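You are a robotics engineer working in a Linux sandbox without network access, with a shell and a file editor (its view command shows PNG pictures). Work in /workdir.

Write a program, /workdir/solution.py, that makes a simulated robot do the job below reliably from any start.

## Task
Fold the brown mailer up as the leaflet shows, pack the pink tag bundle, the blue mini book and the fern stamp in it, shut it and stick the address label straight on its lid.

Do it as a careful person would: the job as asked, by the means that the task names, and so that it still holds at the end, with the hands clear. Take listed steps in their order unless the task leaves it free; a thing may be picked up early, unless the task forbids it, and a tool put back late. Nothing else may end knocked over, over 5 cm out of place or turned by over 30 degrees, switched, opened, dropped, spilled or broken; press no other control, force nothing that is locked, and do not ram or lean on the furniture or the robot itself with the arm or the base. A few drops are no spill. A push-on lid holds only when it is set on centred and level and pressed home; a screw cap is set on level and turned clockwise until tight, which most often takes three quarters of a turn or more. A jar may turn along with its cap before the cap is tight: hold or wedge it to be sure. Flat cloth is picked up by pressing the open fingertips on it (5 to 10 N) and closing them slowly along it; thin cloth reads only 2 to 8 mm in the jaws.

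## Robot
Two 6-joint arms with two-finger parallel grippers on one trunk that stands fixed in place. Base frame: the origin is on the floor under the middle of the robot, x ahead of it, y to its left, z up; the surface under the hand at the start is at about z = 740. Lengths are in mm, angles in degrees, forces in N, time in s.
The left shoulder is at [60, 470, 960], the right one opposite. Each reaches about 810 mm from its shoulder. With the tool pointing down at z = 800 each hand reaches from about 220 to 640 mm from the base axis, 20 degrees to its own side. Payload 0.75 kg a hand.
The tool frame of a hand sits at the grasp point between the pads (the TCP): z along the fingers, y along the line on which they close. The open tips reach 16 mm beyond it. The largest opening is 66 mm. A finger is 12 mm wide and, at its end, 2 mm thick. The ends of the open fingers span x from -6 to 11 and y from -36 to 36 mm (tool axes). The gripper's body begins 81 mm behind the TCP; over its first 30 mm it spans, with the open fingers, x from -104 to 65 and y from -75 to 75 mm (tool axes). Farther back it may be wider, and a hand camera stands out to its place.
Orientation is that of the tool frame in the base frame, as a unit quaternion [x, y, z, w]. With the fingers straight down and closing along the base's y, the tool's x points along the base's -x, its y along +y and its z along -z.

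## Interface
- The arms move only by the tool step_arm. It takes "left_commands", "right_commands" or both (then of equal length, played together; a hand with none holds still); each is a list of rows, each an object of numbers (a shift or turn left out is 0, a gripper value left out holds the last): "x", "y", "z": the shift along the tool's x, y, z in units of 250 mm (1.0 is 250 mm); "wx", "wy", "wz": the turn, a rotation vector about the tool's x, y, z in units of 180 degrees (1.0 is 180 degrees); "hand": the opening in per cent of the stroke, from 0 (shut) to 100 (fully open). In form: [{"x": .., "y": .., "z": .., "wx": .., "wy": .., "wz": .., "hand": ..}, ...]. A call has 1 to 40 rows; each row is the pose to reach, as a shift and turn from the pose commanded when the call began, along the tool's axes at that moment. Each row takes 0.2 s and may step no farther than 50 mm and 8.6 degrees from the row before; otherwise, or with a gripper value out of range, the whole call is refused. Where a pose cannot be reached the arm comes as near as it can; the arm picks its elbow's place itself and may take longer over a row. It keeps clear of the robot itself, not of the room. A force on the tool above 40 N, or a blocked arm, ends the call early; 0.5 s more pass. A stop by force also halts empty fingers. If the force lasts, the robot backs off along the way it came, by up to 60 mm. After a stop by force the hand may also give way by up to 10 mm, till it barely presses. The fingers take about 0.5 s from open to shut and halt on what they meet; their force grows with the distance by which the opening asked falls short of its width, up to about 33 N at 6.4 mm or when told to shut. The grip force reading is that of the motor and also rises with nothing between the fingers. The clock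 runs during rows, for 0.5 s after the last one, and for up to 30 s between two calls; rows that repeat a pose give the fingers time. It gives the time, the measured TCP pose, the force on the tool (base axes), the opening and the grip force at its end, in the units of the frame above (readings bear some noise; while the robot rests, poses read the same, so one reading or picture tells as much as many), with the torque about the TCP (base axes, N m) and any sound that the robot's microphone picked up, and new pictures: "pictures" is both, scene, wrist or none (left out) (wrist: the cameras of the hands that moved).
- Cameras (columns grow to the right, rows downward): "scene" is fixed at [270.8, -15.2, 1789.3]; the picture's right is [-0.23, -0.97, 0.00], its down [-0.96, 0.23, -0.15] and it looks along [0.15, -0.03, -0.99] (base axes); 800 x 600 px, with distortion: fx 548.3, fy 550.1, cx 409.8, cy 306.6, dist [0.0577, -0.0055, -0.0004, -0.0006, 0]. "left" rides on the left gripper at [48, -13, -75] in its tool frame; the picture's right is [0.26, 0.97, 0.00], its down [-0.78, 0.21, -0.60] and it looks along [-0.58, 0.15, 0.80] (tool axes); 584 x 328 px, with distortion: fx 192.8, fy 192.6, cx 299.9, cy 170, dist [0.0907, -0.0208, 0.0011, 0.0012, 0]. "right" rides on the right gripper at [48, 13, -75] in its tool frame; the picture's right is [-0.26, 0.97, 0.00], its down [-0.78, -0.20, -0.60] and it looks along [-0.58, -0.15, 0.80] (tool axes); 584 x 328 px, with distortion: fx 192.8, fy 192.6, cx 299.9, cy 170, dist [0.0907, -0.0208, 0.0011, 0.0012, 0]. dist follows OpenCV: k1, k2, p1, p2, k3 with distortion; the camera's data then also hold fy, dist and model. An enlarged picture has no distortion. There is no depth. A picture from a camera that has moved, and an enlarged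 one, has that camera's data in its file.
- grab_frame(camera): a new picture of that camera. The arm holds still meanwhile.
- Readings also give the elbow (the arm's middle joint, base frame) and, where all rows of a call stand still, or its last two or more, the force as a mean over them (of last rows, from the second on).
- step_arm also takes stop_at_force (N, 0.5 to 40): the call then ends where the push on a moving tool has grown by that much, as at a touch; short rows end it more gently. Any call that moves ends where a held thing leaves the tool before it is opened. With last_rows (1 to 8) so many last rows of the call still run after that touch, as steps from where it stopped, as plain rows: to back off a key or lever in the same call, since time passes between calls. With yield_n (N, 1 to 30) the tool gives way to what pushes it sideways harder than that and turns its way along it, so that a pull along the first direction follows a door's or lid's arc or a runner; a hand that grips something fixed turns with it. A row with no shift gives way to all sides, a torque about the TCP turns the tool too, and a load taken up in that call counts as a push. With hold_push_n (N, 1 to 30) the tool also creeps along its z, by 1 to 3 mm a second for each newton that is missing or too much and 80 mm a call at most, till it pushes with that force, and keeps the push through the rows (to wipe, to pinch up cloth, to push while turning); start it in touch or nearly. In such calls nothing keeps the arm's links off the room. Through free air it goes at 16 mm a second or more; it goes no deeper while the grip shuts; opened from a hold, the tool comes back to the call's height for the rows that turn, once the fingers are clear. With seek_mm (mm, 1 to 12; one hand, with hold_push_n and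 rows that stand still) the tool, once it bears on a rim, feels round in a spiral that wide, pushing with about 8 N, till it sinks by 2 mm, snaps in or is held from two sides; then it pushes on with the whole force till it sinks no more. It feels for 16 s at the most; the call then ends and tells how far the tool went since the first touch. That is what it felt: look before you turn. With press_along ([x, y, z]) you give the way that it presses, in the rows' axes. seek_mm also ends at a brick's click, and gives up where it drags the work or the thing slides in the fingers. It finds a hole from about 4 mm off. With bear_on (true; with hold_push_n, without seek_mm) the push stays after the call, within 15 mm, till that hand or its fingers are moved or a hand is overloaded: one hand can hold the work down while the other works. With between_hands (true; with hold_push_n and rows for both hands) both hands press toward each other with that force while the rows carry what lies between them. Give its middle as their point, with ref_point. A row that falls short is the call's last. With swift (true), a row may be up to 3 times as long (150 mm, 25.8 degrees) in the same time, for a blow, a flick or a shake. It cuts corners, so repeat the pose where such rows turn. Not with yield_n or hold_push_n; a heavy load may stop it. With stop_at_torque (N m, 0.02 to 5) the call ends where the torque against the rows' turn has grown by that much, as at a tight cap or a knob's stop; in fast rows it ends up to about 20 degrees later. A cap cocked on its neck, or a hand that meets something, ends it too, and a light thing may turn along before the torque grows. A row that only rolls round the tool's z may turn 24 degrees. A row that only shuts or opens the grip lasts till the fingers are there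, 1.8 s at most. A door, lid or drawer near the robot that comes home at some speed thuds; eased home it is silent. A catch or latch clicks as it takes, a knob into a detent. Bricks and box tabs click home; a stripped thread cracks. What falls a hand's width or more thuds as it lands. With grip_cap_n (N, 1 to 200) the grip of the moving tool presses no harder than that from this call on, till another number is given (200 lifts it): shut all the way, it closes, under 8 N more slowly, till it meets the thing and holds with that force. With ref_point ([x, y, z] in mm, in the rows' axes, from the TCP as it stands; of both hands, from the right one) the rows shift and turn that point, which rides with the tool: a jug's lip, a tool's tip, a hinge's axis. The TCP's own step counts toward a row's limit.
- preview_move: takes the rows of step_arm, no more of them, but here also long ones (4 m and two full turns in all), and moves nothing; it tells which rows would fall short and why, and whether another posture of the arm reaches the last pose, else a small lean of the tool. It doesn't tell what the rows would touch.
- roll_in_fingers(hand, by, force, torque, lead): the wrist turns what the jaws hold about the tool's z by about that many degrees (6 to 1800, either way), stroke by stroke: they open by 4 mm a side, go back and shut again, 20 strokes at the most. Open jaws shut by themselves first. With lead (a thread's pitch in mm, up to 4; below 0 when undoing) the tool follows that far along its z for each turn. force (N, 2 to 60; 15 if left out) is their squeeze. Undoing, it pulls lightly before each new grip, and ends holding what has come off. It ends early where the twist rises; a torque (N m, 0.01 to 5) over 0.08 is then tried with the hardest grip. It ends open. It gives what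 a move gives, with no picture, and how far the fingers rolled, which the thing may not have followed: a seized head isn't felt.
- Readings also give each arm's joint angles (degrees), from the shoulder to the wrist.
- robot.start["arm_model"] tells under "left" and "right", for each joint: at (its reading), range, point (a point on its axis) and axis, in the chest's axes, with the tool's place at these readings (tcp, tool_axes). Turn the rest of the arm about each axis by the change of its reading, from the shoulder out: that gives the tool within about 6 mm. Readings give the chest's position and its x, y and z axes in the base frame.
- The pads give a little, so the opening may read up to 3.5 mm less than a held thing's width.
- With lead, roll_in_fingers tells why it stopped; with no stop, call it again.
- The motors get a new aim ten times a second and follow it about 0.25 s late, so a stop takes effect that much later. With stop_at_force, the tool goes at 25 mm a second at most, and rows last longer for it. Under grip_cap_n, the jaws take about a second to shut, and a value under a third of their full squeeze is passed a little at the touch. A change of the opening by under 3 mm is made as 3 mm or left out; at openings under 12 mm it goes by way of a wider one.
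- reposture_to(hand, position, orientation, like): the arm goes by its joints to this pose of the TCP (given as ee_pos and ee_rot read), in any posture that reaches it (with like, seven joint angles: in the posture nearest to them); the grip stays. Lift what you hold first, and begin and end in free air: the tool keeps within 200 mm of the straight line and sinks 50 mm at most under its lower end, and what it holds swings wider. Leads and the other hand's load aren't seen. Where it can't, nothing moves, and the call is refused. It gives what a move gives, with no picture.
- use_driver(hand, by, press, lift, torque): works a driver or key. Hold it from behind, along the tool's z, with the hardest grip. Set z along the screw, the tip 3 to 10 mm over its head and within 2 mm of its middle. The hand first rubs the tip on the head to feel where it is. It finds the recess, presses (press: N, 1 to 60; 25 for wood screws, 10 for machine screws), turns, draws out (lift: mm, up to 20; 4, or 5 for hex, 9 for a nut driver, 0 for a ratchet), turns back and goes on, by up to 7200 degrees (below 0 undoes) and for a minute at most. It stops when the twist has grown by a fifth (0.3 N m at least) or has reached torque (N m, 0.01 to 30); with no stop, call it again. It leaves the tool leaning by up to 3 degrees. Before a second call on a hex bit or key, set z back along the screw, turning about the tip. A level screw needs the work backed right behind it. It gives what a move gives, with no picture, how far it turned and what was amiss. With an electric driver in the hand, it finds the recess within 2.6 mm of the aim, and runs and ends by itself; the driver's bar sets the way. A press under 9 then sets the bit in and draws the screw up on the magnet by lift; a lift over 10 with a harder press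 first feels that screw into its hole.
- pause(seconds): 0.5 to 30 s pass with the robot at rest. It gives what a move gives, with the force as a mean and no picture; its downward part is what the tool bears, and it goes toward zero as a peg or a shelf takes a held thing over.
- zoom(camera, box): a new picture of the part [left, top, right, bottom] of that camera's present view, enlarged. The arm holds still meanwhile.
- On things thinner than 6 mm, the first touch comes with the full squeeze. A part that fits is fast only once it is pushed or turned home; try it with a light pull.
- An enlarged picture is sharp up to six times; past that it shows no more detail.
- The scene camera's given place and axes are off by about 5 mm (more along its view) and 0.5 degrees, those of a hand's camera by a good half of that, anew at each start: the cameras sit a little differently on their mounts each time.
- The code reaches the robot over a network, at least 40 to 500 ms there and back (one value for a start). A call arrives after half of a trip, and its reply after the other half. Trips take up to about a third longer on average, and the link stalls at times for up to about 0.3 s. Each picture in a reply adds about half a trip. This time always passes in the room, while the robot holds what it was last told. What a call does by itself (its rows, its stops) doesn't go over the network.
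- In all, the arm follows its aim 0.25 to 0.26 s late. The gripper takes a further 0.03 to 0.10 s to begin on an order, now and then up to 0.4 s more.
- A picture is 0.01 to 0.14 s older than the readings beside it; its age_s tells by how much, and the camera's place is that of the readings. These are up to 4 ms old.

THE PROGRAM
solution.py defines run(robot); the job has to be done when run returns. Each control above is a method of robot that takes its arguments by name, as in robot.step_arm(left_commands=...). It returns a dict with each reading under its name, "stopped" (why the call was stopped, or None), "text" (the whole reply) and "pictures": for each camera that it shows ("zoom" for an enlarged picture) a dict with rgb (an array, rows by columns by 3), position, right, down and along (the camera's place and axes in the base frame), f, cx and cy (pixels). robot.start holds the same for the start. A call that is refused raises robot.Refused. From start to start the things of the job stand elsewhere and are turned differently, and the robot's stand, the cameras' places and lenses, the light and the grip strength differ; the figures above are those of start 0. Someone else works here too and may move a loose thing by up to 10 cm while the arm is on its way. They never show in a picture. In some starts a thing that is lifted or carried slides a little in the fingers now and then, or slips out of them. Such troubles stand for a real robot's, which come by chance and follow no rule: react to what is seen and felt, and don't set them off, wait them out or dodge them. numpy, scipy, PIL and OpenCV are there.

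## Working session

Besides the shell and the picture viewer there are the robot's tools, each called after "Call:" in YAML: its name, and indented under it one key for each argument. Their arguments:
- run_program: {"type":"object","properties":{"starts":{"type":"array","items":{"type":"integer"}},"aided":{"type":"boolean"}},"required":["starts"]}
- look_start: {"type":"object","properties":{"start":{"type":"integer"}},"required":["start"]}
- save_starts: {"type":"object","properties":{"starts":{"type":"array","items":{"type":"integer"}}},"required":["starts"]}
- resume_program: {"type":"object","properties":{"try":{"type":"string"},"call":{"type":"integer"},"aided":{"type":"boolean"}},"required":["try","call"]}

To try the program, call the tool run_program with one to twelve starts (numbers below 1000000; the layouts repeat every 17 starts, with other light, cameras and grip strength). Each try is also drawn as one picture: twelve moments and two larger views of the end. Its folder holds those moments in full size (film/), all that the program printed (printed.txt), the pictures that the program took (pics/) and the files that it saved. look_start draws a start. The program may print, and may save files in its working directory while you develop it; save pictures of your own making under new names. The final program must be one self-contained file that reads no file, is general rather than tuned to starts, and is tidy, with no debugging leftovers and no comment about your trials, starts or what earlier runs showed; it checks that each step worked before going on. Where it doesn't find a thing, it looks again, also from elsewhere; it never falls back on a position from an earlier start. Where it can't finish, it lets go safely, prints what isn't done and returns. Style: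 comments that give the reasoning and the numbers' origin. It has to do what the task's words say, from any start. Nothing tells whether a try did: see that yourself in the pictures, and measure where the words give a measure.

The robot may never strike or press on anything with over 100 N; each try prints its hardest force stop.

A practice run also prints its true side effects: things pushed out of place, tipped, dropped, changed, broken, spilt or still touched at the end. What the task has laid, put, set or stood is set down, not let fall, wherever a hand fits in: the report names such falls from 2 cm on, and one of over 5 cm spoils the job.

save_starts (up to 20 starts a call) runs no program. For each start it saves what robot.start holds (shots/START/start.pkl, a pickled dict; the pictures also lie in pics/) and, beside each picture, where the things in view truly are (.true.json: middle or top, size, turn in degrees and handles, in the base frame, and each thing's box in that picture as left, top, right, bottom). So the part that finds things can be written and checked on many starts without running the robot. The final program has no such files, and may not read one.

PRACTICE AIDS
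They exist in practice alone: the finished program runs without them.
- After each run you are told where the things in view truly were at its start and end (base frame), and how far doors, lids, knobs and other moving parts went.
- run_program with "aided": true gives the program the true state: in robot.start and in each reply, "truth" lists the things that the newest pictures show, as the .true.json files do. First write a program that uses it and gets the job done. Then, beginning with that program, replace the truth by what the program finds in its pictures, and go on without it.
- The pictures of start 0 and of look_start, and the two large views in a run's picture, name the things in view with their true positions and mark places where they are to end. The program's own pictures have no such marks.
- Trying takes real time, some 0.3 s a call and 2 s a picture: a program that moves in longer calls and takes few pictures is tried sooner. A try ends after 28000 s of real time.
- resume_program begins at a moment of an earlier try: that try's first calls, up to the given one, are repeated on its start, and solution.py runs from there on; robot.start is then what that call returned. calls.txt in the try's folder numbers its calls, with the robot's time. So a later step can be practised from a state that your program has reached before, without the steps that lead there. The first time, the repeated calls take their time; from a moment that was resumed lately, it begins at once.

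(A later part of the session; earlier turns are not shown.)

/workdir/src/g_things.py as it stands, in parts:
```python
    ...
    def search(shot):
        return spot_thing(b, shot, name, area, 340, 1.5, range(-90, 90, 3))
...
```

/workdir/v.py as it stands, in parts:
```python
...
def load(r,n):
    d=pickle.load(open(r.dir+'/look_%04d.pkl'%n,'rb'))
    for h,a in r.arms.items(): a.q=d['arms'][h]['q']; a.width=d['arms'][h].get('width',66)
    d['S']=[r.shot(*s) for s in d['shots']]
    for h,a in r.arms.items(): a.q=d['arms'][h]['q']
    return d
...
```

```bash
cd /workdir && for d in runs/067_*; do echo $d; grep -E "shut_lid:(1947|1948|1954|1955) " $d/trace.txt | cut -c1-110; grep -E "shut_lid|shut_box" $d/printed.txt | tail -4 | sed -e 's/F=.*lid=\([-0-9]*\).*@/lid=\1 @/' | cut -c1-110; done
```

```text
runs/067_start49
826 shut_lid:1947 r tip [-34. -25. 101.] miss [1.8 0.3 3.5] F [ 0.  1. -2.] w 53.4
827 shut_lid:1948 r tip [-45. -25. 105.] miss [ 5.2 -0.2  3. ] F [2. 2. 4.] w 66.1
829 shut_lid:1954 r tip [-63. -26.  78.] miss [ 4.  -0.8  1.7] F [2. 0. 3.] w 65.8
830 shut_lid:1955 r tip [-66. -28.  71.] miss [ 0.8 -2.7 -2.4] F [ 1. -1. 14.] w 65.5
812 1677s shut_box: lid=-4 @366,-25,0.7 | err -0.1 0.5 0.3 {'front ear L': -4, 'lid': 5} q 0.87
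820 1690s moved<steady<shut_lid: F=90 B=90 flap=62 FeL=90 BeL=90 wL=101 oL=90 tL=82 iL=98 FeR=88? BeR=88? wR=1
828 1711s moved<shut_lid<shut_box: lid=68 @369,-24,2.7 | err 1.4 -0.2 -0.1 {'front ear L': -4, 'back': 2} q 0.
839 1733s shut_lid<shut_box: lid=87 @369,-24,2.7 | err 0.1 -0.1 -0.1 {'front ear L': -4} q 0.86
runs/067_start50
835 shut_lid:1947 r tip [-35. -23.  99.] miss [2.1 1.6 3.6] F [-0. -0. -2.] w 53.4
836 shut_lid:1948 r tip [-46. -25. 103.] miss [ 6.2 -0.1  2.2] F [3. 1. 4.] w 65.9
838 shut_lid:1954 r tip [-62. -25.  77.] miss [5.7 0.4 2.3] F [1. 0. 5.] w 65.9
839 shut_lid:1955 r tip [-64. -25.  72.] miss [ 4.3 -0.4  0.6] F [ 1.  0. 14.] w 65.9
820 1734s shut_box: lid=-6 @373,-24,-2.1 | err 1.2 -0.4 -0.3  q 0.84
828 1747s moved<steady<shut_lid: F=90 B=89 flap=62 FeL=90 BeL=90 wL=101 oL=90 tL=81 iL=98 FeR=87? BeR=89? wR=1
837 1771s moved<shut_lid<shut_box: lid=69 @375,-23,-1.1 | err 1.0 -0.1 -0.6  q 0.85
848 1792s shut_lid<shut_box: lid=86 @375,-23,-1.1 | err 0.1 -0.3 -0.4  q 0.84
runs/067_start51
812 shut_lid:1947 r tip [-35. -23. 100.] miss [1.2 1.6 4. ] F [ 1.  2. -2.] w 54.0
813 shut_lid:1948 r tip [-46. -25. 104.] miss [ 5.3 -0.2  2.3] F [2. 2. 3.] w 65.9
815 shut_lid:1954 r tip [-64. -26.  77.] miss [ 3.7 -1.3  1.1] F [2. 1. 5.] w 65.9
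816 shut_lid:1955 r tip [-67. -28.  71.] miss [ 0.5 -2.7 -1.4] F [-0. -2. 12.] w 65.9
802 1476s shut_box: lid=-6 @366,-19,-0.0 | err -0.5 -0.7 0.1 {'lid': 4} q 0.9
807 1484s moved<steady<shut_lid: F=90 B=89 flap=59 FeL=90 BeL=90 wL=101 oL=90 tL=80 iL=99 FeR=87? BeR=88? wR=1
814 1502s moved<shut_lid<shut_box: lid=67 @366,-19,-0.0 | err -0.7 -1.1 -0.1  q 0.88
825 1521s shut_lid<shut_box: lid=86 @363,-21,-2.0 | err -1.6 -0.5 -0.0 {'lid': 6} q 0.88
runs/067_start53
822 shut_lid:1947 r tip [-34. -22. 102.] miss [4.2 2.7 7.6] F [ 0. -0. -4.] w 54.2
823 shut_lid:1948 r tip [-49. -20. 110.] miss [ 4.5  4.7 10.1] F [3. 0. 5.] w 66.1
847 shut_lid:1948 r tip [-50. -25.  99.] miss [ 3.9 -0.3 -0. ] F [4. 3. 4.] w 66.1
849 shut_lid:1954 r tip [-64. -27.  75.] miss [ 5.1 -1.8  1.3] F [2. 0. 5.] w 66.1
850 shut_lid:1955 r tip [-65. -28.  70.] miss [ 3.8 -2.8 -0.4] F [-1. -2. 12.] w 66.1
834 1601s shut_box: lid=63 @377,-24,3.1 | err 0.7 0.3 0.5 {'wing R': -8, 'front': -2, 'wing L': 24} q 0.85
842 1616s moved<steady<shut_lid: lid=67 @377,-24,3.1 | err 1.1 1.3 0.3 {'wing L': 27} q 0.89
848 1628s moved<shut_lid<shut_box: lid=72 @377,-24,4.1 | err 0.7 0.9 -0.3 {'wing R': -8, 'wing L': 24} q 0.88
859 1648s shut_lid<shut_box: lid=87 @377,-24,3.1 | err -0.1 0.9 0.4 {'wing R': -9} q 0.84
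runs/067_start55
876 shut_lid:1947 r tip [-35. -24.  99.] miss [2.8 0.9 4.1] F [ 0.  0. -2.] w 53.8
877 shut_lid:1948 r tip [-49. -26. 103.] miss [ 4.1 -0.5  2.9] F [3. 2. 3.] w 66.0
879 shut_lid:1954 r tip [-63. -26.  77.] miss [ 5.7 -0.9  2.9] F [ 2. -0.  4.] w 66.0
880 shut_lid:1955 r tip [-67. -27.  72.] miss [ 2.  -2.3  1.2] F [-0. -2. 12.] w 66.0
863 1667s shut_box: lid=-6 @365,-21,0.3 | err 0.4 -0.7 -0.4 {'front ear R': -5} q 0.82
869 1676s moved<steady<shut_lid: F=90 B=89 flap=60 FeL=90 BeL=90 wL=101 oL=90 tL=80 iL=99 FeR=85? BeR=95? wR=1
878 1697s moved<shut_lid<shut_box: lid=70 @366,-20,0.3 | err 0.8 -0.9 0.1  q 0.85
889 1716s shut_lid<shut_box: lid=87 @366,-20,0.3 | err 0.3 -0.8 0.3 {'front ear R': -5} q 0.79
runs/067_start56
787 shut_lid:1947 r tip [-36. -22.  99.] miss [1.4 2.9 4.3] F [-0.  1. -2.] w 53.8
788 shut_lid:1948 r tip [-48. -24. 102.] miss [3.8 1.2 1.8] F [3. 1. 4.] w 66.0
790 shut_lid:1954 r tip [-65. -26.  76.] miss [ 3.7 -0.7  1.6] F [2. 1. 4.] w 65.9
791 shut_lid:1955 r tip [-66. -27.  70.] miss [ 1.9 -2.1 -0.8] F [-0. -5. 14.] w 65.9
772 1532s shut_box: lid=-6 @362,-15,0.1 | err 0.9 -0.7 -0.1  q 0.83
780 1544s moved<steady<shut_lid: F=90 B=89 flap=58 FeL=90 BeL=90 wL=101 oL=90 tL=82 iL=97 FeR=87? BeR=89? wR=1
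789 1565s moved<shut_lid<shut_box: lid=69 @362,-15,0.1 | err 2.3 -1.1 0.1 {'back': 2} q 0.76
800 1585s shut_lid<shut_box: lid=87 @362,-15,0.1 | err 0.8 -0.9 0.1  q 0.8
runs/067_start58
889 shut_lid:1947 r tip [-33. -23. 103.] miss [4.1 2.3 8.3] F [-0.  0. -4.] w 53.8
890 shut_lid:1948 r tip [-47. -22. 110.] miss [4.9 3.4 9.6] F [2. 1. 4.] w 65.9
892 shut_lid:1954 r tip [-63. -21.  85.] miss [ 5.6  3.8 10.2] F [2. 1. 4.] w 65.9
893 shut_lid:1955 r tip [-69. -26.  71.] miss [-0.2 -0.8 -0.1] F [1. 3. 5.] w 65.9
873 1709s shut_box: lid=-6 @368,-26,-2.7 | err -0.1 1.1 0.8 {'front ear L': -4} q 0.84
881 1722s moved<steady<shut_lid: F=89 B=89 flap=60 FeL=90 BeL=90 wL=101 oL=90 tL=81 iL=98 FeR=89? BeR=86? wR=1
891 1744s moved<shut_lid<shut_box: lid=68 @378,-26,-0.7 | err 0.8 1.2 0.6 {'flap': 4, 'front ear L': -4} q 0.8
902 1765s shut_lid<shut_box: lid=87 @377,-26,-0.7 | err -0.2 1.5 0.6 {'front ear L': -4} q 0.84
runs/067_start59
856 shut_lid:1947 r tip [-35. -25.  98.] miss [ 2.6 -0.4  2.6] F [-1. -1. -2.] w 53.8
857 shut_lid:1948 r tip [-44. -26. 103.] miss [ 7.7 -1.2  2.9] F [ 3. -1.  4.] w 66.0
859 shut_lid:1954 r tip [-64. -26.  76.] miss [ 4.5 -1.3  1.5] F [2. 0. 4.] w 66.0
860 shut_lid:1955 r tip [-66. -27.  70.] miss [ 2.4 -2.4 -0.9] F [ 0.  0. 14.] w 65.8
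842 1492s shut_box: lid=-7 @367,-18,-1.3 | err -0.7 -0.1 0.2 {'lid': 5, 'wing R': -5} q 0.85
849 1501s moved<steady<shut_lid: F=90 B=90 flap=61 FeL=90 BeL=90 wL=100 oL=90 tL=81 iL=99 FeR=88? BeR=90? wR=9
858 1520s moved<shut_lid<shut_box: lid=68 @369,-18,-0.3 | err -0.4 0.3 -0.0 {'wing R': -4} q 0.88
869 1538s shut_lid<shut_box: lid=87 @369,-18,-0.3 | err -0.8 0.5 0.1 {'wing R': -6} q 0.81
runs/067_start60
848 shut_lid:1947 r tip [-36. -25. 100.] miss [0.7 0.3 4.1] F [-0.  1. -2.] w 53.7
849 shut_lid:1948 r tip [-46. -27. 104.] miss [ 5.1 -1.5  3.1] F [2. 2. 4.] w 65.9
851 shut_lid:1954 r tip [-64. -27.  79.] miss [ 3.1 -2.5  3.4] F [3. 1. 5.] w 65.9
852 shut_lid:1955 r tip [-68. -29.  71.] miss [-0.3 -4.2 -0.9] F [ 1. -2. 14.] w 65.9
834 1461s shut_box: lid=-7 @372,-22,-0.7 | err 0.6 -0.2 0.3 {'lid': 4, 'front ear R': -5} q 0.86
841 1470s moved<steady<shut_lid: F=89 B=90 flap=61 FeL=90 BeL=90 wL=100 oL=90 tL=82 iL=97 FeR=84? BeR=89? wR=1
850 1489s moved<shut_lid<shut_box: lid=67 @372,-22,-0.7 | err -0.7 -1.0 0.2  q 0.85
861 1508s shut_lid<shut_box: lid=87 @372,-22,-0.7 | err 0.1 -0.6 0.1 {'front ear R': -5} q 0.87
runs/067_start62
852 shut_lid:1947 r tip [-36. -22. 101.] miss [0.4 2.6 4.9] F [ 0. -0. -2.] w 55.1
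853 shut_lid:1948 r tip [-44. -24. 105.] miss [6.6 0.8 3.8] F [2. 1. 4.] w 66.0
855 shut_lid:1954 r tip [-63. -26.  77.] miss [ 3.9 -1.3  1.3] F [ 2. -0.  3.] w 66.0
856 shut_lid:1955 r tip [-66. -28.  71.] miss [ 1.7 -2.8 -0.9] F [ 1. -2. 14.] w 66.0
839 1497s shut_box: lid=-6 @368,-25,-0.9 | err 0.2 -1.2 -0.4  q 0.84
845 1506s moved<steady<shut_lid: F=89 B=89 flap=59 FeL=90 BeL=90 wL=100 oL=90 tL=81 iL=98 FeR=88? BeR=90? wR=9
854 1525s moved<shut_lid<shut_box: lid=67 @369,-25,-0.9 | err 0.2 -0.3 -0.4  q 0.76
865 1543s shut_lid<shut_box: lid=87 @368,-25,-0.9 | err 0.0 -1.4 -0.2  q 0.81
runs/067_start64
938 shut_lid:1947 r tip [-34. -24.  99.] miss [2.3 1.  3.5] F [ 0.  2. -3.] w 53.6
939 shut_lid:1948 r tip [-46. -26. 104.] miss [ 5.1 -0.8  2.6] F [2. 2. 4.] w 65.7
941 shut_lid:1954 r tip [-63. -26.  77.] miss [ 5.1 -0.7  1.6] F [3. 1. 5.] w 65.7
942 shut_lid:1955 r tip [-66. -27.  71.] miss [ 2.2 -2.3 -0.4] F [-0. -1. 13.] w 66.1
927 1717s shut_box: lid=-6 @366,-15,-0.9 | err 0.1 -1.2 0.1 {'front ear L': -4} q 0.88
932 1726s moved<steady<shut_lid: F=89 B=89 flap=61 FeL=90 BeL=90 wL=101 oL=90 tL=81 iL=99 FeR=90? BeR=90? wR=1
940 1746s moved<shut_lid<shut_box: lid=69 @369,-15,0.1 | err 0.9 -0.7 0.3 {'front ear L': -4, 'back': 2} q 0.8
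951 1765s shut_lid<shut_box: lid=87 @369,-15,0.1 | err -0.3 -0.5 0.4 {'front ear L': -4, 'lid': 4} q 0.85
runs/067_start65
797 shut_lid:1947 r tip [-35. -21. 101.] miss [1.7 3.9 4.7] F [-0.  1. -2.] w 53.6
798 shut_lid:1948 r tip [-45. -23. 106.] miss [6.2 2.2 5.1] F [3. 1. 5.] w 66.1
800 shut_lid:1954 r tip [-62. -25.  79.] miss [5.4 0.4 3. ] F [3. 1. 4.] w 65.7
801 shut_lid:1955 r tip [-65. -27.  71.] miss [ 2.2 -1.5 -1.4] F [-2. -3. 11.] w 65.7
784 1624s shut_box: lid=-7 @367,-21,-1.4 | err -0.3 0.2 -0.1 {'lid': 6, 'front ear L': -6} q 0.84
792 1636s moved<steady<shut_lid: F=89 B=89 flap=60 FeL=90 BeL=90 wL=101 oL=90 tL=81 iL=99 FeR=93? BeR=90? wR=1
799 1656s moved<shut_lid<shut_box: lid=66 @369,-19,-0.4 | err 0.6 -0.6 -0.2 {'back': 2, 'front ear L': -6} q 0
810 1676s shut_lid<shut_box: lid=86 @369,-20,-0.4 | err -0.5 0.5 -0.3 {'lid': 5, 'front ear L': -6} q 0.84
```

```bash
cd /workdir && cat src/d_arm.py; grep -E "^(88[0-9]) " runs/067_start58/trace.txt | cut -c1-120
```

```text
# ---------------------------------------------------------------- arms
JOINTS = [0, 1, 3, 4, 5, 6]     # of the seven readings, the third is not a joint
TIP = vec(2, 0, 16)             # middle of the shut fingertips, in tool axes
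JAW = 0.33                      # how far each fingertip is from that middle, for one per cent of opening
FREE = np.zeros(3)              # no push
STIFFNESS = vec(0.9, 4.6, 4.0, 0.3, 1.2, 0.2)       # of the joints, N m for each degree
PLATFORM = vec(185, 833)        # x and z of the front top edge of the slab that the arms stand on
# Points on the hand's outline, in tool axes: the fingers' rail, the camera and the knob opposite, the wrist.
HAND = np.array([(x, y, z) for xs, ys, zs in (((-22, 22), range(-75, 76, 15), (-81, -111)),
                                              ((-104, -60, 65), (-28, 28), (-81, -111)),
                                              ((-38, 38), (-38, 38), range(-240, -119, 20)))
                 for x in xs for y in ys for z in zs])


class Failed(Exception):
    """A step did not work."""


def one_row(start, goal):
    """The pose on the way to the goal that one row may reach: 50 mm and 8.6 degrees are the limits."""
    shift, turning = goal[0] - start[0], turn_of(goal[1] @ start[1].T)
    part = 1 / max(1, np.linalg.norm(shift) / 49, np.linalg.norm(turning) / 8.4)
    return start[0] + part * shift, turn(part * turning) @ start[1]


class Arm:
    """Kinematics of one arm. Joint angles are as the motors read them; poses are true ones."""

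    def __init__(self, side, start):
        model = start['arm_model'][side]
        chest = vec(*start['chest position'])
        self.side, self.sign = side, 1 if side == 'left' else -1
        self.home = np.array(model['at'])[JOINTS]
        self.range = np.array(model['range'])[JOINTS]
        self.points = np.array(model['point'])[JOINTS] + chest
        self.axes = np.array([unit(a) for a in np.array(model['axis'])[JOINTS]])
        self.tool = (vec(*model['tcp']) + chest, Rot.from_matrix(np.array(model['tool_axes']).T).as_matrix())
        self.offsets = np.zeros(6)      # true joint angles less their readings
        self.mount = np.zeros(6)        # turn and shift of the camera on its mount
        self.q = self.home.copy()       # last reading
        self.aim = self.home.copy()     # where the joints are meant to be
        self.told = self.tool           # the pose last commanded
        self.way = np.zeros(6)          # which way each joint last turned
        self.trim = np.zeros(6)         # what the model of the lag misses
        self.opening = 100.0
        self.push = FREE                # the force that the fingertips are to exert
        self.carrying = False

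    def chain(self, q):
        """Joint axes, points on them and the tool pose for these angles."""
        R, t, joint_axes, points = np.eye(3), np.zeros(3), [], []
        for axis, point, angle in zip(self.axes, self.points, q - self.home):
            joint_axes.append(R @ axis)
            points.append(R @ point + t)
            Q = turn(axis * angle)
            t = t + R @ (point - Q @ point)
            R = R @ Q
        return np.array(joint_axes), np.array(points), R @ self.tool[0] + t, R @ self.tool[1]

    def pose(self, q=None):
        """True place of the fingertips' middle and the tool's axes."""
        _, _, p, R = self.chain((self.q if q is None else q) + self.offsets)
        return p + R @ TIP, R

    def miss(self):
        """From where the fingertips are meant to be to where they are."""
        return self.pose()[0] - self.pose(self.aim)[0]

    def solve(self, tip, R, q):
        """Joint angles near q for this pose, or None if it is out of reach."""
        q = q + self.offsets
        for _ in range(40):
            joint_axes, points, p, now = self.chain(q)
            p = p + now @ TIP
            miss = np.r_[tip - p, 200 * np.radians(turn_of(R @ now.T))]
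            if np.abs(miss).max() < 0.02:
                return q - self.offsets
            J = np.vstack([np.cross(joint_axes, p - points).T, 200 * joint_axes.T])
            step = np.degrees(np.linalg.solve(J.T @ J + 4 * np.eye(6), J.T @ miss))
            q = q + step * min(1, 20 / np.abs(step).max())
        return None

    def postures(self, tip, R):
        """All elbow-up joint angles within the joints' ranges that give this pose."""
        wrist = tip - 216 * R[:, 2] - self.points[1]
        heading = np.degrees(np.arctan2(wrist[1], wrist[0])) * self.axes[0][2]
        found = []
        for roll in (0, 90, 180, -90):
            q = self.solve(tip, R, vec(heading, 25, 90, roll, 50, 0))
            if q is not None:
                q = wrap(q)
                for c in (q, wrap(q * vec(1, 1, 1, 1, -1, 1) + vec(0, 0, 0, 180, 0, 180))):
                    c = self.solve(tip, R, c)
                    if c is not None and self.margin(c) > 0:
                        found.append(c)
                break
        return found

    def room(self, q, poses):
        """The least margin on the way from q through these poses; below zero if one is out of reach.

        A wrist that is nearly straight counts as a small margin, since its joints spin there.
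        """
        least = self.margin(q)
        for tip, R, *_ in poses:
            start, now = self.pose(q)
            for part in (0.25, 0.5, 0.75, 1):
                q = self.solve(start + (tip - start) * part, turn(turn_of(R @ now.T) * part) @ now, q)
                if q is None:
                    return -99
                least = min(least, self.margin(q), abs(q[4]) / 2)
        return least

    def posture_for(self, poses):
        """A rating, and the posture at the first pose that leaves the most room for the others."""
        return max(((min(self.room(q, poses[1:]), 15) - abs(q[3]) / 100 + (q[4] > 0), q)
                    for q in self.postures(*poses[0][:2])), key=lambda option: option[0], default=(-99, None))

    def choose(self, choices, poses, enough=6):
        """The first of the choices whose poses leave enough room, else the one that leaves the most."""
        return max(choices, key=lambda choice: min(self.posture_for(poses(choice))[0], enough))

    def margin(self, q):
        """Degrees left to the nearest end of a joint's range; the elbow locks straight near 11."""
        return min((q - self.range[:, 0]).min(), (self.range[:, 1] - q).min(), q[2] - 20)

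    def headroom(self, q):
        """How near the hand is to the platform, in truth or as the robot reckons it from its readings."""
        points = np.vstack([p + HAND @ R.T for _, _, p, R in (self.chain(q), self.chain(q + self.offsets))])
        return outside(points[:, ::2] - PLATFORM).min()

    def lag(self, q):
        """How far each joint sags under the arm's weight, and how far friction holds it back.

        The links weigh about 0.8, 0.9 and 0.85 kg; the joints give 0.15 degrees for each N m.
        """
        joint_axes, points, p, R = self.chain(q)
        torque = np.zeros(6)
        for kg, centre, joints in ((0.8, 0.45 * points[1] + 0.55 * points[2], 2),
                                   (0.9, (points[2] + points[4]) / 2, 3),
                                   (0.85, p + R @ vec(8, 0, -120), 6)):
            moments = np.cross(centre - points[:joints], -0.00981 * kg * Z)
            torque[:joints] += np.sum(moments * joint_axes[:joints], 1)
        return 0.15 * torque, vec(0.3, 0.24, 0.25, 0.25, 0.17, 0.35) + 0.07 * np.abs(torque)

    def order(self, q):
        """The pose to command so that the joints come to rest at q, exerting self.push."""
        change = q - self.aim
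        # Below 0.04 degrees a joint is not worth dragging through its band of friction.
        self.way = np.where(np.abs(change) > 0.04, np.sign(change), self.way)
        self.aim = q
        sag, band = self.lag(q)
        joint_axes, points, p, R = self.chain(q)
        strain = np.cross(joint_axes, p + R @ TIP - points) @ self.push / 1000 / STIFFNESS
        return self.chain(q - sag + self.way * band + strain + self.trim)[2:]

    def halted(self):
        """A stop makes the pose of that moment the commanded one, and the arm then sags from it."""
        sag, band = self.lag(self.q)
        self.told = self.chain(self.q - sag + np.clip(sag, -band, band))[2:]
        self.aim, self.way, self.push = self.q, np.sign(sag), FREE


class Robot:
    """Both arms, moved by waypoints (fingertip place, tool axes, opening in per cent, push)."""

    def __init__(self, link):
        self.link = link
        self.left, self.right = self.arms = [Arm(side, link.start) for side in ('left', 'right')]
        self.clicks = 0
        self.note(link.start)

    def note(self, reply):
        self.reply = reply
        self.clicks += sum(line.count('click') for line in reply['text'].split('\n') if line.startswith('heard'))
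        for arm in self.arms:
            arm.q = np.array(reply[arm.side + '_joint angles'])[JOINTS]
            arm.width = reply[arm.side + '_gripper_width']
            arm.force = vec(*reply[arm.side + '_contact_force'])
        return reply

    def wait(self, seconds):
        self.note(self.link.pause(seconds=seconds))

    def plan(self, paths, step, partly):
        """Joint angles and opening for each row, the hands passing their waypoints together."""
        state = {arm: (*arm.pose(arm.aim), arm.opening, arm.push) for arm in paths}
        rows = {arm: [] for arm in paths}
        q = {arm: arm.aim for arm in paths}
        for i in range(max(len(path) for path in paths.values())):
            goal = {}
            for arm, path in paths.items():
                given = list(path[i]) if i < len(path) else []
                goal[arm] = [old if new is None else new for old, new in zip(state[arm], given + [None] * 4)]
            turns = {arm: turn_of(goal[arm][1] @ state[arm][1].T) for arm in paths}
            # Room is left below a row's limits for the lag's sake.
            count = max(int(np.ceil(max(np.linalg.norm(goal[arm][0] - state[arm][0]) / step,
                                        np.linalg.norm(goal[arm][3] - state[arm][3]) / 3,
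                                        np.linalg.norm(turns[arm]) / 5, 1) - 1e-6)) for arm in paths)
            for arm in paths:
                tip, R, _, push = state[arm]
                for part in np.arange(1, count + 1) / count:
                    q[arm] = arm.solve(tip + (goal[arm][0] - tip) * part, turn(turns[arm] * part) @ R, q[arm])
                    if q[arm] is None or arm.margin(q[arm]) < 0:
                        if partly:
                            return rows
                        raise Failed('the %s hand cannot reach %s' % (arm.side, np.round(goal[arm][0])))
                    rows[arm].append((q[arm], goal[arm][2], push + (goal[arm][3] - push) * part))
            state = goal
        return rows

    def move(self, paths, step=25, partly=False, **options):
        """Play the waypoints of one hand or both, at most step mm a row; partly: as far as one hand can reach."""
        rows = self.plan(paths, step, partly)
        first, count = 0, len(next(iter(rows.values())))
        while first < count:
            commands = {}
            for arm in rows:
                p0, R0 = arm.told
                commands[arm.side + '_commands'] = lines = []
                for q, arm.opening, arm.push in rows[arm][first:first + 40]:
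                    arm.told = p, R = one_row(arm.told, arm.order(q))
                    numbers = np.r_[R0.T @ (p - p0) / 250, turn_of(R0.T @ R) / 180, arm.opening]
                    lines.append(dict(zip(('x', 'y', 'z', 'wx', 'wy', 'wz', 'hand'), map(float, numbers))))
            stopped = self.note(self.link.step_arm(**commands, **options))['stopped']
            if not stopped and 'out of reach' in self.reply['text']:
                # The robot ends a call short of its own body, and that pose becomes the commanded one.
                for arm in rows:
                    arm.aim = arm.q
                    arm.told = arm.order(arm.q)
                if partly or all(np.linalg.norm(arm.pose()[0] - arm.pose(rows[arm][-1][0])[0]) < 12 for arm in rows):
                    return
                raise Failed('the robot is in its own way')
            if not stopped:
                first += 40
                continue
            for arm in rows:
                arm.halted()
            # Card that brushes both fingers counts as held; losing it is no reason to stop.
            row = re.search(r'row (\d+).*left the tool', stopped)
            if not row or any(arm.carrying for arm in rows):
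                raise Failed(stopped)
            first += max(int(row.group(1)) - 1, 0)

    def swing(self, arm, tip, R, later=()):
        """Go by the joints, through free air, into a posture that leaves room for the later poses."""
        rating, q = arm.posture_for([(tip, R), *later])
        if rating < -2:
            raise Failed('the %s hand cannot reach its work' % arm.side)
        self.repose(arm, q)

    def repose(self, arm, q, splits=3):
        """Go to these joint angles; where the robot finds no way, go by way of their half."""
        start = arm.q
        arm.aim, arm.trim, arm.push = start, np.zeros(6), FREE
        p, R = arm.order(q)
        try:
            self.note(self.link.reposture_to(hand=arm.side, position=p.tolist(), like=np.insert(q, 2, 0).tolist(),
                                             orientation=Rot.from_matrix(R).as_quat().tolist()))
            arm.told = p, R
        except self.link.Refused as refusal:
            arm.aim = start
            if not splits:
                raise Failed(str(refusal))
            self.repose(arm, (start + q) / 2, splits - 1)
            self.repose(arm, q, splits - 1)

    def settle(self, *arms, within=1.0):
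        """Trim the command until the fingertips are where they are meant to be; gives what is left.

        A hand that does not come nearer is touching something, and its trim is taken back.
        """
        before = {arm: (np.inf, arm.trim) for arm in arms}
        for _ in range(3):
            paths = {}
            for arm, (last, trim) in list(before.items()):
                off = np.linalg.norm(arm.miss())
                if off > 0.8 * last and off > 3:
                    arm.trim, paths[arm] = trim, [()]
                    del before[arm]
                elif off > within:
                    before[arm], paths[arm] = (off, arm.trim), [arm.pose(arm.aim)]
                    # A joint that was dragged to the end of its band shows what the model misses.
                    lag = np.where((arm.aim - arm.q) * arm.way > 0, arm.aim - arm.q, 0)
                    arm.trim, arm.aim = arm.trim + lag * min(1, 6 / off), arm.q
            if not paths:
                break
            self.move(paths)
        return max(np.linalg.norm(arm.miss()) for arm in arms)
883 shut_lid:1941 r tip [ 48. -25. 233.] miss [-2.  -0.3 -1.3] F [-9. -8. -4.] w 52.1
884 settle:587 r tip [ 52. -26. 234.] miss [ 1.3 -0.5  0.4] F [-11.  -8.  -3.] w 52.1
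885 settle:587 r tip [ 52. -25. 234.] miss [2.1 0.3 0.4] F [10.  9.  1.] w 52.1
886 settle:587 r tip [ 50. -25. 235.] miss [-0.6  0.1  0.7] F [11. 10.  2.] w 52.1
887 shut_lid:1943 r tip [-31. -22. 128.] miss [-2.2  2.7  2.6] F [ 1. -0.  5.] w 54.9
889 shut_lid:1947 r tip [-33. -23. 103.] miss [4.1 2.3 8.3] F [-0.  0. -4.] w 53.8
```

```bash
cd /workdir && cat > t84.py <<'E'
import glob,re
for d in sorted(glob.glob('runs/06[67]_*')):
    L=open(d+'/trace.txt').read().split('\n')
    i=[k for k,l in enumerate(L) if ' shut_lid:' in l]
    if not i: continue
    out=[]
    for l in L[i[0]:i[0]+9]:
        if not l: continue
        m=re.search(r' (\w+):\d+ . tip .* miss \[(.*?)\]',l)
        out.append(m.group(1)[:2]+' '+','.join('%.0f'%float(x) for x in m.group(2).split()))
    print(d[5:],' | '.join(out))
E
python3 t84.py
```

```text
066_start34 sh -2,1,-1 | se 0,-1,-0 | sh -2,2,2 | se -4,1,-2 | se -4,1,-2 | sh 6,-0,3 | sh 3,-1,1 | sh 3,-1,1 | le -2,-0,-2
066_start35 sh -2,0,-0 | se 0,0,-0 | sh -1,4,1 | se -2,3,0 | se -2,2,-0 | se -2,1,0 | sh 13,-1,11 | le 7,-2,8 | un 8,-2,8
066_start36 sh -1,1,0 | se -0,0,1 | sh -2,3,3 | se -3,2,-0 | se -2,1,-2 | se -1,0,1 | sh 12,-1,8 | sh 10,-1,6 | sh 6,-4,0
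066_start37 sh -1,3,-1 | se 0,4,-2 | se 1,3,-2 | sh -3,1,0 | se -4,1,-1 | se -3,2,-1 | sh 7,-0,4 | le 2,0,2 | un 2,0,2
066_start38 sh -1,1,-0 | se 1,-0,-1 | se -0,-1,0 | sh -4,2,0 | se -3,2,1 | se -2,1,-0 | se -2,0,-1 | sh 10,-3,3 | le 4,-3,-0
066_start40 sh -1,-1,-2 | se 0,-0,1 | sh -0,6,3 | se -2,3,1 | se -3,1,-0 | se -1,-0,-0 | sh 11,-1,6 | sh 11,-1,6 | sh 7,-4,1
066_start44 sh -2,-0,-2 | se 1,0,1 | se 2,0,0 | se 0,1,-0 | sh -4,1,-1 | se -3,2,-0 | se -3,2,-0 | sh 7,0,4 | sh 3,-1,-0
066_start45 sh -0,-0,-1 | sh -2,2,2 | se -1,2,1 | se -2,0,-2 | se -2,-2,-3 | sh 10,-0,8 | sh 9,-1,6 | sh 6,-3,2 | le -2,-1,-2
066_start46 sh -1,-1,-1 | se 0,1,1 | se 1,0,0 | sh 0,3,1 | se -1,1,2 | se -1,1,2 | se -2,1,-0 | sh 9,1,6 | sh 9,0,4
066_start48 sh -2,-0,-1 | se 0,1,-1 | se 1,1,3 | se 1,0,3 | sh 1,5,5 | se -2,2,1 | se -1,2,-1 | se -1,2,-2 | sh 9,1,6
067_start49 sh -1,0,-2 | se 1,1,-1 | se 0,0,1 | sh -1,2,3 | sh 2,0,4 | sh 5,-0,3 | sh 4,-1,2 | sh 1,-3,-2 | le -2,0,1
067_start50 sh -3,0,1 | se 2,-0,-0 | se -0,-1,-2 | se -1,2,-1 | sh -4,4,2 | sh 2,2,4 | sh 6,-0,2 | sh 6,0,2 | sh 4,-0,1
067_start51 sh -1,1,0 | se 0,-1,-1 | sh -2,2,2 | sh 1,2,4 | sh 5,-0,2 | sh 4,-1,1 | sh 0,-3,-1 | le -2,-0,-1 | le -0,1,-1
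067_start53 sh -2,1,1 | se -1,1,-1 | se -0,-1,-3 | se -0,-1,-3 | sh -3,1,2 | sh 4,3,8 | sh 4,5,10 | le 2,4,8 | un 4,4,10
067_start55 sh -2,-0,-0 | se 1,1,-0 | se 2,2,-1 | se -0,-0,2 | sh -4,2,2 | sh 3,1,4 | sh 4,-0,3 | sh 6,-1,3 | sh 2,-2,1
067_start56 sh -2,1,-1 | se -1,1,0 | se 0,-0,7 | se 1,-0,8 | sh -2,4,3 | sh 1,3,4 | sh 4,1,2 | sh 4,-1,2 | sh 2,-2,-1
067_start58 sh -2,-0,-1 | se 1,-0,0 | se 2,0,0 | se -1,0,1 | sh -2,3,3 | sh 4,2,8 | sh 5,3,10 | sh 6,4,10 | sh -0,-1,-0
067_start59 sh -2,0,-0 | se -2,1,0 | se 0,-1,1 | se 2,0,2 | sh -1,1,1 | sh 3,-0,3 | sh 8,-1,3 | sh 4,-1,2 | sh 2,-2,-1
067_start60 sh -1,0,-1 | se 1,1,0 | se 1,0,-1 | se -0,0,2 | sh -3,1,3 | sh 1,0,4 | sh 5,-2,3 | sh 3,-2,3 | sh -0,-4,-1
067_start62 sh -1,-1,-1 | se -0,1,-1 | se 0,0,1 | se -0,0,3 | sh -1,1,5 | sh 0,3,5 | sh 7,1,4 | sh 4,-1,1 | sh 2,-3,-1
067_start64 sh -1,-1,-1 | se 2,2,-0 | se 1,1,-0 | sh -2,1,1 | sh 2,1,4 | sh 5,-1,3 | sh 5,-1,2 | sh 2,-2,-0 | le -2,0,-1
067_start65 sh -1,-1,-1 | se 1,0,0 | sh 0,4,5 | sh 2,4,5 | sh 6,2,5 | sh 5,0,3 | sh 2,-2,-1 | le 0,3,0 | le 3,0,-1
```

```bash
cd /workdir && cat > t85.py <<'E'
import glob,pickle,numpy as np,cv2
np.set_printoptions(precision=0,suppress=True)
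def turn(v): return cv2.Rodrigues(np.radians(np.asarray(v,float)))[0]
for d in sorted(glob.glob('runs/067_*')):
    out={}
    for f in sorted(glob.glob(d+'/look_*.pkl')):
        r=pickle.load(open(f,'rb'))
        if r['kind']=='spot' and r['reach']==40:
            t=r['truth'].get(r['name'])
            if not t: continue
            c,off=r['OFF']; p=turn([0,0,off[2]])@(np.array(t['centre'])-c)+c+np.array([off[0],off[1],0])
            g,yaw=r['guess']; e=(p-g)@turn([0,0,yaw])
            out.setdefault(r['name'][:4],[]).append('%.0f,%.0f,%.0f t%s'%(*e,t.get('tilt',0)))
    print(d[-2:],' | '.join(k+' '+' '.join(v) for k,v in out.items()))
E
python3 t85.py; grep -n "ITEMS =\|SIZES =" -A2 src/b_model.py
```

```text
49 pink 0,-0,-1 t0 -0,-1,-2 t0 0,-0,-1 t0 | blue -1,-0,-2 t0 -2,0,-4 t1 -2,-1,-3 t1 | fern 1,0,-0 t0 1,0,-1 t0 1,-0,-1 t1
50 pink 0,3,0 t0 -3,1,-1 t1 -2,-0,-1 t1 | blue 2,4,4 t0 -2,1,2 t0 -2,0,1 t0 | fern 1,0,1 t0 -4,-1,2 t0 -2,0,1 t1
51 pink 3,1,-0 t0 -0,2,-0 t0 1,2,1 t0 | blue 3,3,1 t0 1,2,2 t1 2,2,2 t0 | fern 1,1,1 t0 0,2,2 t0 -0,2,2 t0
53 pink 1,0,1 t0 0,0,1 t0 -0,0,1 t1 | blue -1,1,3 t0 -2,0,3 t0 -2,0,4 t0 | fern 2,-0,1 t0 2,-1,2 t0 1,1,1 t0
55 pink 6,0,-2 t0 2,1,-2 t1 3,2,0 t1 | blue 0,2,-0 t0 -1,2,0 t0 -1,1,1 t0 | fern 5,1,2 t0 1,2,1 t1 3,2,3 t1
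56 pink 1,2,2 t0 -1,1,3 t0 1,2,2 t0 | blue 5,2,0 t0 -0,2,-0 t0 2,1,2 t0 | fern 1,2,3 t0 -2,1,-1 t1 -1,2,-0 t1
58 pink -3,-0,2 t0 -0,-1,3 t1 -1,-1,4 t1 | blue -2,-1,1 t0 1,-2,1 t0 -1,-1,2 t0 | fern 5,1,2 t0 6,-1,2 t1 5,-1,2 t1
59 pink 0,-1,2 t0 1,0,1 t1 0,0,2 t1 | blue -1,-1,2 t0 -0,0,-0 t0 0,1,-0 t0 | fern 1,-1,-0 t0 2,-1,-0 t0 2,0,-0 t0
60 pink 5,1,-1 t0 1,0,-2 t0 1,1,-1 t1 | blue 4,3,3 t0 0,1,2 t0 1,0,2 t1 | fern -2,3,0 t0 -5,0,-0 t0 -3,1,-0 t0
62 pink 0,3,2 t0 -3,1,1 t1 -0,1,4 t1 | blue 4,1,-2 t0 0,1,-3 t0 2,0,-1 t0 | fern -1,2,1 t0 -4,2,1 t0 -2,-0,2 t0 -0,0,3 t0
64 pink 1,2,-1 t0 -2,0,-1 t1 -1,1,-2 t1 | blue 0,1,-1 t0 -1,-0,-1 t1 -2,1,-1 t1 | fern 8,-1,2 t0 5,0,1 t1 5,1,1 t1
65 pink 1,-2,1 t0 1,-0,1 t1 0,1,2 t0 | blue -1,-2,-1 t0 -0,-1,-0 t1 -1,1,-0 t1 | fern -1,-2,2 t0 0,0,2 t1 -1,1,2 t1
153:ITEMS = {'pink tag bundle': (95, 50, 16), 'blue mini book': (76, 54, 16), 'fern stamp': (60, 40, 17)}
154:SIZES = {**ITEMS, 'label': (90, 60, 0), 'feeder': (112, 118, 75)}
155-LABEL_PLACE = -20       # the leaflet shows the label this far to the right of the lid's middle
156-LID_TOP = 75            # height of the shut mailer
```

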